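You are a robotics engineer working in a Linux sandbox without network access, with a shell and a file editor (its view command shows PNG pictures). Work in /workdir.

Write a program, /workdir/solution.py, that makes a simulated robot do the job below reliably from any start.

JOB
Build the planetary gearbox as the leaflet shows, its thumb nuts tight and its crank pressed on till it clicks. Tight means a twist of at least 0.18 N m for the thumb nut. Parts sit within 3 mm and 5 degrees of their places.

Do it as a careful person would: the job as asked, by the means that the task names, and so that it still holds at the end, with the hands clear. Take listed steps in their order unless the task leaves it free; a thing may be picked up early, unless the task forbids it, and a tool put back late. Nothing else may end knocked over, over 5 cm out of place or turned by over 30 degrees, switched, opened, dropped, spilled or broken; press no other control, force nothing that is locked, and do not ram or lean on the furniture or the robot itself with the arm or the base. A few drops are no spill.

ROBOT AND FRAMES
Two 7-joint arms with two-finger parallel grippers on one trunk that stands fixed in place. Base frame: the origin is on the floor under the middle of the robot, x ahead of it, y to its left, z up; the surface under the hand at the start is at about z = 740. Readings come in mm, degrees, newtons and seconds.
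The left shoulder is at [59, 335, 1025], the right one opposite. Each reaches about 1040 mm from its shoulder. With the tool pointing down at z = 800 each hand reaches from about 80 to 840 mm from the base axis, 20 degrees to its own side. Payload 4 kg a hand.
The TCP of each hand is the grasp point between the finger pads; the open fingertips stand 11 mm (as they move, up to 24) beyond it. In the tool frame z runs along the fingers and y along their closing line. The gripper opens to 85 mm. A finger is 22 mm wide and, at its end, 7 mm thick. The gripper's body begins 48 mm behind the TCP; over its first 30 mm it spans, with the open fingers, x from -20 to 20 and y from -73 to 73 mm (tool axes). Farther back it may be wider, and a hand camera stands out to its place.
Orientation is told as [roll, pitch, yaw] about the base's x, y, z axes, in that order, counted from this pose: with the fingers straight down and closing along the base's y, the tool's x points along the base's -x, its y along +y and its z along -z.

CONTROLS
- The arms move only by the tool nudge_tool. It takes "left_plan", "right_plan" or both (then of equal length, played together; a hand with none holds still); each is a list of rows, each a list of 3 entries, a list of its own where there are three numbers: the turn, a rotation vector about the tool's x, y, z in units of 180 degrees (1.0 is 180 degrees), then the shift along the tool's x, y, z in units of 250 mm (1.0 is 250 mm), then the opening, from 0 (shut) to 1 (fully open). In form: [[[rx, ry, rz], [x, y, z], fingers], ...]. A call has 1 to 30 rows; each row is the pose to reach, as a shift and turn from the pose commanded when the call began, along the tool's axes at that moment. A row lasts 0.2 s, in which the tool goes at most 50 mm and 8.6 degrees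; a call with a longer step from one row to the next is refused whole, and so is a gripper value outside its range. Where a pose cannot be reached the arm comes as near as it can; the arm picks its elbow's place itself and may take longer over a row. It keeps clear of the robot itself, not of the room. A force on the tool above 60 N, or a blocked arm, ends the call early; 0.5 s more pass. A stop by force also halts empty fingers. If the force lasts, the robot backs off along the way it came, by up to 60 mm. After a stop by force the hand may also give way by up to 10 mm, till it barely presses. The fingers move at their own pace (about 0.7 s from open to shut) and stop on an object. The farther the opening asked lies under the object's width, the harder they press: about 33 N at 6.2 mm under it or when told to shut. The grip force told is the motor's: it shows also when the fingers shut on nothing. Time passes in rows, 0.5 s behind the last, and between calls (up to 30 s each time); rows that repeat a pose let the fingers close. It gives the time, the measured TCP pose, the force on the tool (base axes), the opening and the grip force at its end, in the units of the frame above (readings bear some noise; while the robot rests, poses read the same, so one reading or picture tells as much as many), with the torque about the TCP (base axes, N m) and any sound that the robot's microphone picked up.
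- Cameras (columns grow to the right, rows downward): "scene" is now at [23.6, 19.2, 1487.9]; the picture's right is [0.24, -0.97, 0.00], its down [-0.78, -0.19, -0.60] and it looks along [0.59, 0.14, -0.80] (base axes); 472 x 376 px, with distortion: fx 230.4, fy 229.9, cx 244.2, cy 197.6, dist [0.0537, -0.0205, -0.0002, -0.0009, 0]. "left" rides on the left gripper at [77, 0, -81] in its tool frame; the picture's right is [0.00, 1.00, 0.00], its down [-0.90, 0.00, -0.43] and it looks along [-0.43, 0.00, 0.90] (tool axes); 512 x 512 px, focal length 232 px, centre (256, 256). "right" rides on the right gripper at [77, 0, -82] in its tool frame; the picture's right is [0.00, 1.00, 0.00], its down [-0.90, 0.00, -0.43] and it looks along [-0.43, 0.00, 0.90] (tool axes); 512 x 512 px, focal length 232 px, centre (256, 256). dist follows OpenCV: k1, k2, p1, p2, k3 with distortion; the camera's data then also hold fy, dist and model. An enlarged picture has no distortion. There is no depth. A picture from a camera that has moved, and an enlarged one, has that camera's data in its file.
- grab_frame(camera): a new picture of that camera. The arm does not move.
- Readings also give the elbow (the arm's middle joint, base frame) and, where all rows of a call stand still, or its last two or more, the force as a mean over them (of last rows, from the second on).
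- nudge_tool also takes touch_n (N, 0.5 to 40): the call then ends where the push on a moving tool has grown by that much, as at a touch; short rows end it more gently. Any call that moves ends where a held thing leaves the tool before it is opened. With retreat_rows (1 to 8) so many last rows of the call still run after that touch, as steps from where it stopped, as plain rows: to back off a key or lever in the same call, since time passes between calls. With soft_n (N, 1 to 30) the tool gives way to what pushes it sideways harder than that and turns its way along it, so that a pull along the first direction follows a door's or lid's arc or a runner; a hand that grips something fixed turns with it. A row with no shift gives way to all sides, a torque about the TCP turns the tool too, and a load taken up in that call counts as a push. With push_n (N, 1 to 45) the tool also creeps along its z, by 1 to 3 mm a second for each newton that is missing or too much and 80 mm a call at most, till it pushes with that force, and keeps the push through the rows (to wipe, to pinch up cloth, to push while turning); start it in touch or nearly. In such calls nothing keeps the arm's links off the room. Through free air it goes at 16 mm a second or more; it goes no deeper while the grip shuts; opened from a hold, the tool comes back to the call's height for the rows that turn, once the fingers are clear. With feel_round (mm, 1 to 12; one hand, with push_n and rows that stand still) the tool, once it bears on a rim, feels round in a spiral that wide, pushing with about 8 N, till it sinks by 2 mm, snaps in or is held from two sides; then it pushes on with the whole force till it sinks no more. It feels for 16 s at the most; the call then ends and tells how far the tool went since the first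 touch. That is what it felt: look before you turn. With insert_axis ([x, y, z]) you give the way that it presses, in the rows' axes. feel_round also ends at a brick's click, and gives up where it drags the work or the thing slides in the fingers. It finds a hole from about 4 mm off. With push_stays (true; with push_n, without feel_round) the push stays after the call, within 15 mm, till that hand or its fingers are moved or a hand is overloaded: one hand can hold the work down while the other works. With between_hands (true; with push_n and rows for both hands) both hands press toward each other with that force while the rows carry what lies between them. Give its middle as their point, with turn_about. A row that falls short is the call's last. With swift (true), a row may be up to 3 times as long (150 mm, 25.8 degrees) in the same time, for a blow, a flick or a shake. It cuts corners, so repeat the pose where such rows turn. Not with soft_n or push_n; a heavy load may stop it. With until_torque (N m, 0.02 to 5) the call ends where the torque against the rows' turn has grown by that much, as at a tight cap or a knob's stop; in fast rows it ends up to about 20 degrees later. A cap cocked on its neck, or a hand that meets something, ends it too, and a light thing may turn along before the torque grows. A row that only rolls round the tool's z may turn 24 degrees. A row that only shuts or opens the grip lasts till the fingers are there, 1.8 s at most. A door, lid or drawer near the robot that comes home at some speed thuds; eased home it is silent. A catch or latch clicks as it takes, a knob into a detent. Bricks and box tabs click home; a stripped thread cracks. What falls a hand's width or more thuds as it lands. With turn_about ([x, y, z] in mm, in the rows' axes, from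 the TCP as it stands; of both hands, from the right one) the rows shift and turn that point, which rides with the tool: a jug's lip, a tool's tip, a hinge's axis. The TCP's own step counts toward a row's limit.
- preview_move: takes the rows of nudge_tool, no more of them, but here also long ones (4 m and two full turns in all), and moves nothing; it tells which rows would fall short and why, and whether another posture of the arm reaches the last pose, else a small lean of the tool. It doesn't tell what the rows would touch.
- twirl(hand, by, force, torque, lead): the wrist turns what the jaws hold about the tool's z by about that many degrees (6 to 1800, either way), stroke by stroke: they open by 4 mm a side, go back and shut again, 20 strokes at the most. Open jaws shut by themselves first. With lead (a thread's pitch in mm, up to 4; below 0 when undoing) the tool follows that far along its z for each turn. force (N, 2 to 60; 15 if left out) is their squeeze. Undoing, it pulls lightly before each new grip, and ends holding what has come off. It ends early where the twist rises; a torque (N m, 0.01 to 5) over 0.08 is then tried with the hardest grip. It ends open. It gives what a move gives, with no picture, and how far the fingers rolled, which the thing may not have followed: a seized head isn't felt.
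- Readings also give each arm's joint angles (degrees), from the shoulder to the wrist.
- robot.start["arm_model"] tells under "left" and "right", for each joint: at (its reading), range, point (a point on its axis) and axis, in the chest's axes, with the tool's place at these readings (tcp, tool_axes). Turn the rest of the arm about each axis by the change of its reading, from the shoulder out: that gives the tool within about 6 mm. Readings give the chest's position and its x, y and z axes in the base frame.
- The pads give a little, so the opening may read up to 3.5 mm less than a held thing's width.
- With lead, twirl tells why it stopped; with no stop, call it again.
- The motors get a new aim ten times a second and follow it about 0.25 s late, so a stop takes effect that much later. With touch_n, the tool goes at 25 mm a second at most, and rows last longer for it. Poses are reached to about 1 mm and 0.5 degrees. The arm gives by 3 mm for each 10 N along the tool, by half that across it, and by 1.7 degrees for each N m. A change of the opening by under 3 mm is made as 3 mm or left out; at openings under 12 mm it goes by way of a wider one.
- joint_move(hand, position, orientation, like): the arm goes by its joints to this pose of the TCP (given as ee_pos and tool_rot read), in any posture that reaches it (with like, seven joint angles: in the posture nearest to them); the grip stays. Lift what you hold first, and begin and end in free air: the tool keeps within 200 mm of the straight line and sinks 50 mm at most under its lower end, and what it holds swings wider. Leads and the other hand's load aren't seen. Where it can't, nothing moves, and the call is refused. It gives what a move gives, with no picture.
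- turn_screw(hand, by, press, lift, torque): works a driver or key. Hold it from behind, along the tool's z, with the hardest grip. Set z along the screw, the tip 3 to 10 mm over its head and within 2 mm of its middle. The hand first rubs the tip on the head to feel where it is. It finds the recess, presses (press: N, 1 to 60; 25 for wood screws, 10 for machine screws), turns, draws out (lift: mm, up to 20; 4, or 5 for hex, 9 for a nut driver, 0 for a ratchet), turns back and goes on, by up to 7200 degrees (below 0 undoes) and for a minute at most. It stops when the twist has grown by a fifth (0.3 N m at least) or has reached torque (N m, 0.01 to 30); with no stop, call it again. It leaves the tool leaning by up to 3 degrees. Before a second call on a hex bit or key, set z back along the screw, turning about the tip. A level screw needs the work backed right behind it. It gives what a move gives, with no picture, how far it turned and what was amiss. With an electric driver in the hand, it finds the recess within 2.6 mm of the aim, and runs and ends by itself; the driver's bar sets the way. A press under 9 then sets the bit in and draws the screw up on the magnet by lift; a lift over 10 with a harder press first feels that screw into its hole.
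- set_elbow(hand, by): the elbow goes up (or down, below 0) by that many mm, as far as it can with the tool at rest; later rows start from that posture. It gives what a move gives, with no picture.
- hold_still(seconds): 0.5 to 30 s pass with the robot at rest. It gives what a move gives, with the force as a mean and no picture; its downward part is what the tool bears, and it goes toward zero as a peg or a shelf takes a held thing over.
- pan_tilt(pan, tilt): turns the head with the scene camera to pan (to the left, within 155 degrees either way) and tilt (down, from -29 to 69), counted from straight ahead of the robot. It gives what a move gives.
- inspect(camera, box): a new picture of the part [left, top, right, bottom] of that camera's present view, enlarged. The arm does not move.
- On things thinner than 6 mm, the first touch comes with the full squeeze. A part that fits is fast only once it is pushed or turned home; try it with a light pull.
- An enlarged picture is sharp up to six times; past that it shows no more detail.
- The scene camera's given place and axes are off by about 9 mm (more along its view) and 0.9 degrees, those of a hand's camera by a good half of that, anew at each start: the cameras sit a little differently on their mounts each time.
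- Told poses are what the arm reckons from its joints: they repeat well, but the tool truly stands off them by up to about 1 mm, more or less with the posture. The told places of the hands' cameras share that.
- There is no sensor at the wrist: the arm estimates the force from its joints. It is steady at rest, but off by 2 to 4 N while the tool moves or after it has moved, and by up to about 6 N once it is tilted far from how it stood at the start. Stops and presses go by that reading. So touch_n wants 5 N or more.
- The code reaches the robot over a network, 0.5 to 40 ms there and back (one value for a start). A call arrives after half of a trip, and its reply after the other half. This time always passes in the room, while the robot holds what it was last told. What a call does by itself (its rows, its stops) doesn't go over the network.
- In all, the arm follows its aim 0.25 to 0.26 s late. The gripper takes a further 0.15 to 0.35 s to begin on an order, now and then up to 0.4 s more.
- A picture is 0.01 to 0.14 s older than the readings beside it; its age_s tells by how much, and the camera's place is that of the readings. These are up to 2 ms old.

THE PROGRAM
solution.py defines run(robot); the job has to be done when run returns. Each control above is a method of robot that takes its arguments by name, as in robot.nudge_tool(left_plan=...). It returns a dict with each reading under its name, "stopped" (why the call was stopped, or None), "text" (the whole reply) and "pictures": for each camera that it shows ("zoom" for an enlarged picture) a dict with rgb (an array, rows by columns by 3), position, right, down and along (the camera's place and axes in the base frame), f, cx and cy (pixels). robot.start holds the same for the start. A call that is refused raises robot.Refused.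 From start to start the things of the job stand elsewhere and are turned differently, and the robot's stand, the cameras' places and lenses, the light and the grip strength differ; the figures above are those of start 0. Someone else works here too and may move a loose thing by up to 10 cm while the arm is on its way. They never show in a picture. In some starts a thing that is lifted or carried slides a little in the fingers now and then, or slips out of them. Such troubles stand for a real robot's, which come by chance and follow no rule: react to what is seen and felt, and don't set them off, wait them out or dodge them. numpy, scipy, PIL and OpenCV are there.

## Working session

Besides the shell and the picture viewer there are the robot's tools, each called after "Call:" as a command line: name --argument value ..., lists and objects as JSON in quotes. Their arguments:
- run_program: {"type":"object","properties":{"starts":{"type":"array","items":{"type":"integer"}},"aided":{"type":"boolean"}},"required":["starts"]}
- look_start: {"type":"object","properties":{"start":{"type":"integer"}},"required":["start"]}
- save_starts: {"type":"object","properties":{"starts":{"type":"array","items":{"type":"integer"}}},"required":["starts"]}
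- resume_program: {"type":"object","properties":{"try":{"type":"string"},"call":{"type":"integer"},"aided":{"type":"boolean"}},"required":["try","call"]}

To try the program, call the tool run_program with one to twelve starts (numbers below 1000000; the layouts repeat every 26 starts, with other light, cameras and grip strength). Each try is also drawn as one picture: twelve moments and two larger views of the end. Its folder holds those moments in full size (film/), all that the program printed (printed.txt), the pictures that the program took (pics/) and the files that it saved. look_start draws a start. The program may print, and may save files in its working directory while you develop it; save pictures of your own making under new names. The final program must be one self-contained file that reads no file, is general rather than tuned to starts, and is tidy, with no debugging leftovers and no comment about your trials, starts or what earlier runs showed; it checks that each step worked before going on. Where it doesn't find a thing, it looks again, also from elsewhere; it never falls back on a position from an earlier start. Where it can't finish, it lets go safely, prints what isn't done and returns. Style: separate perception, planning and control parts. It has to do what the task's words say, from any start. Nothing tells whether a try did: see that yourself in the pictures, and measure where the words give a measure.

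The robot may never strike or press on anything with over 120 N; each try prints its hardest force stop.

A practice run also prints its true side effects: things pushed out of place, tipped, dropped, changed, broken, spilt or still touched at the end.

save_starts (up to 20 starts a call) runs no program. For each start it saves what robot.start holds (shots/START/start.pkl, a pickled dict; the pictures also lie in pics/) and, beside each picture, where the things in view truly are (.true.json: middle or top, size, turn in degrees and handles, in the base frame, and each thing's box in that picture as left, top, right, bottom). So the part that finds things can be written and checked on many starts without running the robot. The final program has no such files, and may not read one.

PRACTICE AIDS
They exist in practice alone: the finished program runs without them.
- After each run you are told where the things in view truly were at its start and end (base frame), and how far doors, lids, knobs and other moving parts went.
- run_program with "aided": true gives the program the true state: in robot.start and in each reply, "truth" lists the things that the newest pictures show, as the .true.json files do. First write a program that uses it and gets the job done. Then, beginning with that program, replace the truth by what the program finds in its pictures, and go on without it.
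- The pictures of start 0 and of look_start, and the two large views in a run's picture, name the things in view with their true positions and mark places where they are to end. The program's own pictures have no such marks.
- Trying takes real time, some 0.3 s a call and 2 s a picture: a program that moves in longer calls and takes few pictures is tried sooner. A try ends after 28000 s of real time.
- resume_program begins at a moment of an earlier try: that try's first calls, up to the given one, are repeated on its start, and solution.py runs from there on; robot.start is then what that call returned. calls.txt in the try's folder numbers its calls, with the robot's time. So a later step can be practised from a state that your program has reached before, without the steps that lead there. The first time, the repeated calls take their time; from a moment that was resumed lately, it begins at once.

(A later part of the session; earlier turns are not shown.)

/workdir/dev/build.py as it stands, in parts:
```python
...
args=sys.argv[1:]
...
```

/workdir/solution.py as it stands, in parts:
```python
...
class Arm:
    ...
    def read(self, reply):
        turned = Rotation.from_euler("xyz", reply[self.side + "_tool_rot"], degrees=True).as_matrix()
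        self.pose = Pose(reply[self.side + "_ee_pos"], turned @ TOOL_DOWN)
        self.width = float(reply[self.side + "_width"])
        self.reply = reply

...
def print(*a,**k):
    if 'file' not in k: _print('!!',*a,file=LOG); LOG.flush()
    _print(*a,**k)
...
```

```bash
cd /workdir && cat src/g_control.py; cat dev/build.py
```

```text
# ======================================================================================
# Control: one arm with its gripper and its camera
# ======================================================================================

class Setback(Exception):
    """Something did not go as planned, and can be tried again. The places tell where to look."""

    def __init__(self, message, *places):
        super().__init__(message)
        self.places = places


class Arm:
    FULL_OPENING = 85.0
    ELBOW_UP = [0, 20, 0, 90, 0, 70, 0]

    def __init__(self, robot, side):
        self.robot, self.side = robot, side
        self.sounds, self.missed, self.at_rest = [], [], True
        start = robot.start
        mounting, hinge = np.asarray(start["arm_model"][side]["point"])[:2]
        self.shoulder = start["chest position"] + np.r_[mounting[:2], hinge[2]] @ np.asarray(start["chest axes"])
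        self.read(start)
        self.opening, self.load, self.held_width = self.width, None, 0.0
        self.lens = start["pictures"][side]
        axes = np.array([self.lens["right"], self.lens["down"], self.lens["along"]], float).T
        self.mount = self.pose.inverse() @ Pose(self.lens["position"], Rotation.from_matrix(axes).as_matrix())
        aside = 50 * np.sign(self.shoulder[1])
        self.rest = Pose(self.shoulder + 390 * heading(aside) - 55 * UP, attitude(aside))

    def read(self, reply):
        turned = Rotation.from_euler("xyz", reply[self.side + "_tool_rot"], degrees=True).as_matrix()
        self.pose = Pose(reply[self.side + "_ee_pos"], turned @ TOOL_DOWN)
        self.width = float(reply[self.side + "_width"])
        self.reply = reply

    def call(self, control, **arguments):
        """Uses a control that moves or holds the arm; returns why it was stopped, or None."""
        try:
            self.read(getattr(self.robot, control)(**arguments))
        except self.robot.Refused as refusal:
            raise Setback(f"the {self.side} arm refused: {refusal}") from refusal
        self.sounds.append(str(self.reply.get("heard") or ""))
        self.at_rest = control == "hold_still"
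        return self.reply["stopped"]

    def follow(self, poses, **options):
        """Goes through the poses, one a row, as far as the arm reaches; returns why it was stopped, or None."""
        fingers = min(self.opening / self.FULL_OPENING, 1.0)
        while poses and self.is_at(poses[0], 50, 8.6):
            steps = (self.pose.inverse() @ pose for pose in poses[:30])
            rows = [[(rotation_vector(step.R) / 180).tolist(), (step.p / 250).tolist(), fingers]
                    for step in itertools.takewhile(lambda step: angle_between(step.R, np.eye(3)) < 170, steps)]
            if self.call("nudge_tool", **{self.side + "_plan": rows}, **options):
                return self.reply["stopped"]
            poses = poses[len(rows):]
        return None

    def move(self, *goals, step=44.0, **options):
        way = [self.pose]
        for goal in goals:
            way += straight_way(self, way[-1], goal, step)
        return self.follow(way[1:], **options)

    def go(self, goal, step=25.0):
        """Moves, and makes up what is left over: after a push, the arm's aim lies beyond where it stands."""
        for _ in range(4):
            if self.is_at(goal, 1.5, 0.8):
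                break
            stopped = self.move(goal, step=step)
            if stopped:
                return stopped
        return None

    def feel_toward(self, goal, force=8.0):
        """Moves slowly; True if it ended at a touch. The tool is left barely pressing."""
        if self.move(goal, step=2.2, touch_n=force):
            return True
        lag = self.pose.p - goal.p
        touched = np.linalg.norm(lag) > 2.0
        if touched:
            self.move(self.pose.shifted(0.8 * lag))
        return touched

    def push(self, force, **options):
        """Pushes along the fingers."""
        self.follow([self.pose] * 6, push_n=force, **options)

    def twirl(self, angle, torque):
        """Screws the held thing in, or out if the angle is below zero; returns the twist (N m) that stopped it, or 0."""
        stopped = self.call("twirl", hand=self.side, by=angle, lead=math.copysign(1.0, angle), torque=torque) or ""
        self.opening = self.width
        told = re.search(r"(\d+\.\d+) N m", stopped)
        if "nothing" in stopped:
            raise Setback("the fingers found nothing to turn", self.pose.p)
        return float(told[1]) if told else torque if "torque" in stopped else 0.0

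    @property
    def lowest(self):
        """The height of the lowest point of the fingertips or of the load."""
        tips = self.pose.apply([[side, 0, fingertip(self.width)] for side in (-11, 11)])
        return float(np.vstack([tips, self.pose.apply(self.load.points) if self.load else tips])[:, 2].min())

    def is_at(self, pose, distance=6.0, angle=2.5):
        return np.linalg.norm(self.pose.p - pose.p) < distance and angle_between(self.pose.R, pose.R) < angle

    @property
    def is_contorted(self):
        """Whether the elbow has wandered far from the top, or the shoulder or the wrist is turned over backward."""
        elbow, joints = elbow_and_wrist(self.shoulder, self.pose)[0], self.reply[self.side + "_joint angles"]
        return math.dist(elbow, self.reply[self.side + "_elbow"]) > 170 or abs(joints[0]) > 115 or joints[5] < 0

    def set_fingers(self, opening):
        self.opening = opening
        self.follow([self.pose] * 2)

    def take_usual_posture(self):
        """Goes by the joints to the place of rest, with the elbow up and the wrist in mid-range."""
        angles = Rotation.from_matrix(self.rest.R @ TOOL_DOWN).as_euler("xyz", degrees=True)
        self.call("joint_move", hand=self.side, position=self.rest.p.tolist(), orientation=angles.tolist(), like=self.ELBOW_UP)

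    @property
    def whole_view(self):
        return Picture(self.lens, self, self.pose, self.width)

    def picture(self, centre, side):
        """An enlarged picture of a square of the camera's view, taken once the arm has come to rest."""
        if not self.at_rest:
            self.call("hold_still", seconds=1.0)
        size = self.whole_view.size
        side = round(np.clip(side, size[0] / 6 + 1, size[0]))
        left, top = np.clip(np.round(centre - side / 2), 0, size - side).astype(int).tolist()
        reply = self.robot.inspect(camera=self.side, box=[left, top, left + side, top + side])
        return Picture(reply["pictures"]["zoom"], self, self.pose, self.width)

    def picture_of(self, points, margin):
        """An enlarged picture that holds the points, with a margin in mm."""
        view = self.whole_view
        pixels = np.clip(view.project(points), 0, view.size)
        low, high = pixels.min(0), pixels.max(0)
        return self.picture((low + high) / 2, (high - low).max() + 2 * margin / view.pixel_size(points.mean(0)))

    def overview(self, point):
        """A wide picture of the table round a point, kept above the fingers as far as may be."""
        return Overview(self.picture(self.whole_view.project(point) - [0, 63], 300))
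"""build.py [debug [x=EXPERIMENT.py] [RUN CALL]]"""
import sys,glob,base64,zlib
src=''.join(open(f).read().rstrip('\n')+'\n' for f in sorted(glob.glob('/workdir/src/*.py')))
args=sys.argv[1:]
if args:
    src+=open('/workdir/dev/debug.py').read()
    rest=[a for a in args[1:] if not a.startswith('x=')]
    if rest:
        d=sorted(glob.glob(f'/workdir/runs/{rest[0]}*'))[0]
        src+='\nRESUME=%r\n'%base64.b64encode(open(f'{d}/state_{rest[1]}.pkz','rb').read())
    for a in args:
        if a.startswith('x='): src+='\n'+open('/workdir/dev/'+a[2:]).read()
open('/workdir/solution.py','w').write(src)
```

```bash
cd /workdir && cp -r src /tmp/src_run036 && awk 'length>124 {print FILENAME": "FNR": "length}' src/*.py | tr '\n' ' '; echo; python3 dev/build.py && python3 - <<'E'
import ast,re,collections
s=open('solution.py').read(); t=ast.parse(s)
words=collections.Counter(re.findall(r'\w+',s))
for n in ast.walk(t):
    if isinstance(n,(ast.FunctionDef,ast.ClassDef)) and words[n.name]<2: print('unused',n.name)
    if isinstance(n,ast.Name) and isinstance(n.ctx,ast.Store) and words[n.id]<2: print('unused var',n.id)
    if isinstance(n,ast.Attribute) and isinstance(n.ctx,ast.Store) and words[n.attr]<2: print('unused attr',n.attr)
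    if isinstance(n,ast.FunctionDef):
        names={x.id for x in ast.walk(n) if isinstance(x,ast.Name) and isinstance(x.ctx,ast.Load)}
        for a in n.args.args:
            if a.arg not in names and a.arg!='self': print('unused arg',n.name,a.arg)
        for x in ast.walk(n):
            if isinstance(x,ast.Name) and isinstance(x.ctx,ast.Store) and x.id not in names and x.id!='_': print('unused local',n.name,x.id)
E
awk 'length>124 {print FILENAME":"FNR": "$0}' src/*.py
```

```text
src/c_kit.py: 51: 133 src/c_kit.py: 82: 125 src/c_kit.py: 87: 138 src/c_kit.py: 228: 132 src/d_fit.py: 84: 127 src/e_spot.py: 112: 131 src/e_spot.py: 151: 127 src/e_spot.py: 160: 131 src/e_spot.py: 174: 126 src/e_spot.py: 179: 126 src/e_spot.py: 193: 140 src/e_spot.py: 198: 131 src/e_spot.py: 202: 133 src/e_spot.py: 213: 126 src/e_spot.py: 237: 129 src/e_spot.py: 293: 135 src/e_spot.py: 296: 128 src/e_stray.py: 32: 130 src/e_stray.py: 36: 137 src/e_stray.py: 61: 131 src/e_stray.py: 63: 138 src/e_stray.py: 70: 136 src/e_stray.py: 117: 132 src/f_plan.py: 21: 125 src/f_plan.py: 35: 125 src/f_plan.py: 101: 131 src/f_plan.py: 107: 125 src/f_plan.py: 174: 130 src/f_plan.py: 241: 139 src/f_plan.py: 247: 125 src/f_plan.py: 334: 128 src/f_plan.py: 335: 136 src/f_plan.py: 363: 131 src/f_plan.py: 384: 125 src/f_plan.py: 412: 149 src/f_plan.py: 424: 126 src/f_plan.py: 426: 127 src/f_plan.py: 439: 131 src/f_plan.py: 494: 127 src/f_plan.py: 496: 127 src/g_control.py: 122: 127 src/h_job.py: 46: 132 src/h_job.py: 96: 128 src/h_job.py: 124: 132 src/h_job.py: 142: 130 src/h_job.py: 267: 136 src/h_job.py: 326: 128 src/h_job.py: 475: 136 src/h_job.py: 566: 125 src/h_job.py: 583: 125 
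unused run
unused __matmul__
unused __call__
unused arg contours eye
unused arg contours spacing
src/c_kit.py:51:     return Shape([Lathe([(4.1, 0), (9, 0), (9, 1.2), (8.7, 1.5), (6, 1.5), (6, 21.2), (5.55, 21.7), (4.4, 21.7), (4.1, 21.3)])], 0.5)
src/c_kit.py:82:                  + [Lathe([(3.3, 0), (9.5, 0), (9.5, 7.2), (3.3, 7.2)], at) for at in around(POST_CIRCLE, POST_ANGLES)], 1.0)
src/c_kit.py:87:     return Shape([Prism(knurl, 4.1, 14.5, [circle(3.3)]), Lathe([(3.3, 1), (4.3, 0), (7.1, 0), (7.5, 0.5), (7.5, 4.1), (3.3, 4.1)])], 0.6)
src/c_kit.py:228:     return [Step(f"{kind.name} {number}", kind, spot, *heights, **options) for number, spot in enumerate(around(radius, angles), 1)]
src/d_fit.py:84:         self.offsets = offsets[2:-2] + np.where(peak, 0.5 * (before - after) / np.minimum(before - 2 * here + after, -1e-6), 0)
src/e_spot.py:112:         small = [cv2.resize(a, None, fx=1 / 8, fy=1 / 8, interpolation=cv2.INTER_AREA) for a in (values * known[..., None], known)]
src/e_spot.py:151:             if share > 0.45 and all(abs(wrap(yaw - other, 360 if tumble else kind.period or 360)) > 70 for other, _ in chosen):
src/e_spot.py:160:                 pose, support = settle(kind, pose, self.picture, reach=4 + kind.radius / 12, turns=8 if kind.outline_turns else 30)
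src/e_spot.py:174:     """Finds a part that rests within reach (mm) and within so many degrees of a pose; also gives the share of edges found."""
src/e_spot.py:179:     pose, _ = search_pose(kind.shape, pose, picture, shift_grid(reach, step), steps_within(min(turns, period / 2), turn_step),
src/e_spot.py:193:     return other if Trace.evidence(kind.shape, other, picture, others) > max(Trace.evidence(kind.shape, pose, picture, others), 0) else None
src/e_spot.py:198:     return max((pose, pose @ Pose.upright((0, 0, 0), 30)), key=lambda turned: Trace.evidence(SUN_HEXAGON, turned, picture, others))
src/e_spot.py:202:     """Finds a part in the fingers, where it may have rolled, slid or swung between the pads; also gives the share of edges found."""
src/e_spot.py:213:         slid, _ = search_pose(kind.shape, slid, picture, shifts, steps_within(swing, swing_step), others, tool.R[:, 1], pinch)
src/e_spot.py:237:         found, better = refined(search_pose(shape, pose, picture, [np.zeros(3)], steps_within(CARRIER.period / 2, 2), others)[0])
src/e_spot.py:293:         return np.minimum(heights, np.maximum(self.FRONT_STEP + self.FRONT_SLOPE * self.CELL * behind_front, ~self.seen * self.UNSEEN))
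src/e_spot.py:296:         return tuple(np.clip(np.rint((points[:, :2] - self.LOW) / self.CELL).astype(int), 0, np.subtract(self.seen.shape, 1)).T)
src/e_stray.py:32:         """From 0 to 1, how near (within width, in mm) edge samples lie to odd edges of their direction; in the camera's frame."""
src/e_stray.py:36:         pixels = np.clip(flat * self.picture.f + (self.picture.centre + 1.5).astype(np.float32), 0, self.picture.size[0] + 1).astype(int)
src/e_stray.py:61:             seen_axes, seen_middles = (axes.swapaxes(1, 2) @ camera.R).astype(np.float32), camera.local(middles).astype(np.float32)
src/e_stray.py:63:             total += odd.nearness(self.points[side] @ seen_axes + seen_middles[:, None], self.directions[side] @ seen_axes, width).mean(1)
src/e_stray.py:70:         flat = Rotation.from_euler("z", random.uniform(0, 360, (half, 1)), degrees=True) * lying[random.integers(len(lying), size=half)]
src/e_stray.py:117:         return pose, sum(Trace.evidence(shape, pose, picture, self.solids) for picture in self.pictures) if -2 < room < 3.5 else 0.0
src/f_plan.py:21:     return shoulder + along * ahead + upward / np.linalg.norm(upward) * math.sqrt(max(UPPER_ARM ** 2 - ahead ** 2, 0)), wrist
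src/f_plan.py:35:     return 290 - 2 * slack <= stretch <= 724 + slack and 15 - slack / 2 <= bend <= 110 + slack and abs(roll) <= 152 + slack \
src/f_plan.py:101:             pose, _ = search_pose(shape, self.pose, picture, shift_grid(reach, 0.6 + reach / 20), steps_within(turns, 1.5), others)
src/f_plan.py:107:                     still = [(thing.kind.shape, pose @ thing.pose) for thing in self.fitted.values() if thing not in turning]
src/f_plan.py:174:         return sorted((thing for thing in self.things if thing.kind is kind), key=lambda thing: -thing.rating)[:self.needed(kind)]
src/f_plan.py:241:         holds = sorted(itertools.product((grip.depth, 2.5, 1), (0, -8, 8)) if snug else holds, key=lambda hold: abs(hold[1]) / 3 - hold[0])
src/f_plan.py:247:                 tool = to_part @ Pose(thing.pose.apply(grip.point) - axes @ [offset, 0, fingertip(grip.width) - depth], axes)
src/f_plan.py:334:     rooms = [(room_to_come(bench, arm, grasp, thing.pose, thing.kind, grasp.opening, without=thing), grasp) for grasp in grasps]
src/f_plan.py:335:     scores = [(room + grasp.merit - comfort(arm, thing.pose @ grasp.tool), grasp) for room, grasp in rooms if room >= grasp.room_needed]
src/f_plan.py:363:         return lambda pose: any(room_to_come(bench, arm, grasp, pose, kind, grasp.opening) > 3 for arm in arms for grasp in grasps)
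src/f_plan.py:384:     for tilt, spacing in ((0, 15), (24, 15)) if snug else ((0, 15), (12, 15), (24, 7.5), (33, 3.75), (39, 3.75), (45, 3.75)):
src/f_plan.py:412:             if other is not thing and room_to_come(bench.holding_only(other), arm, grasp, thing.pose, thing.kind, grasp.opening) < grasp.room_needed:
src/f_plan.py:424:         shift = heading(bearing_of(arm.shoulder - base.p) + swing) * min(excess / math.cos(math.radians(swing)), LONGEST_PULL)
src/f_plan.py:426:                   if min(BASE.shape.distance(base.shifted(shift * share).local(thing.points)).min() for share in (0.5, 1)) < 8]
src/f_plan.py:439:         return Pose(pose.p, attitude(wrist_state(arm.shoulder, pose)[2] - wrist_state(arm.shoulder, Pose(pose.p, attitude(0)))[2]))
src/f_plan.py:494:     for thing in sorted(standing, key=lambda thing: 60 * order.index(thing.kind) + level_distance(thing.middle, arm.shoulder)):
src/f_plan.py:496:         tools = [camera_over(arm, thing.pose.p, attitude(outward + swing), height, offset) for swing, height, *offset in views]
src/g_control.py:122:         self.call("joint_move", hand=self.side, position=self.rest.p.tolist(), orientation=angles.tolist(), like=self.ELBOW_UP)
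src/h_job.py:46:             passed = min(range(len(way)), key=lambda row: math.dist(way[row].p, arm.pose.p) + angle_between(way[row].R, arm.pose.R))
src/h_job.py:96:                 pose, support = fit_pose(thing.kind.shape, pose, [picture], (2, 2, 8, 0, 0, 3 if thing.kind.period else 0), 2.0)
src/h_job.py:124:                   if other is not thing and level_distance(other.middle, thing.middle) < other.kind.radius + thing.kind.radius + 40]
src/h_job.py:142:         """Looks from several sides for a part that may lie any way, at a thing's place or on the gearbox; True if it is found."""
src/h_job.py:267:             or any(self.carry(other, plan_fetching(bench, arms, other, STAGING, thing)) for other in parts_in_way(bench, arms, thing)) \
src/h_job.py:326:         """Takes parts off again, the last one first, till one that has fallen among them is fetched; False if that can't be."""
src/h_job.py:475:         axes = min((attitude(gearbox.pose.yaw + side) for side in (90, -90)), key=lambda axes: comfort(arm, Pose(gearbox.middle, axes)))
src/h_job.py:566:             self.persist(lambda attempt: self.fit(self.step, patient=attempt < 3), lambda: self.bench.gearbox.has_done(step))
src/h_job.py:583:         missing = [step.label for step in LEAFLET if not (gearbox and gearbox.has_done(step))] or ["pressing the crank home"]
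```

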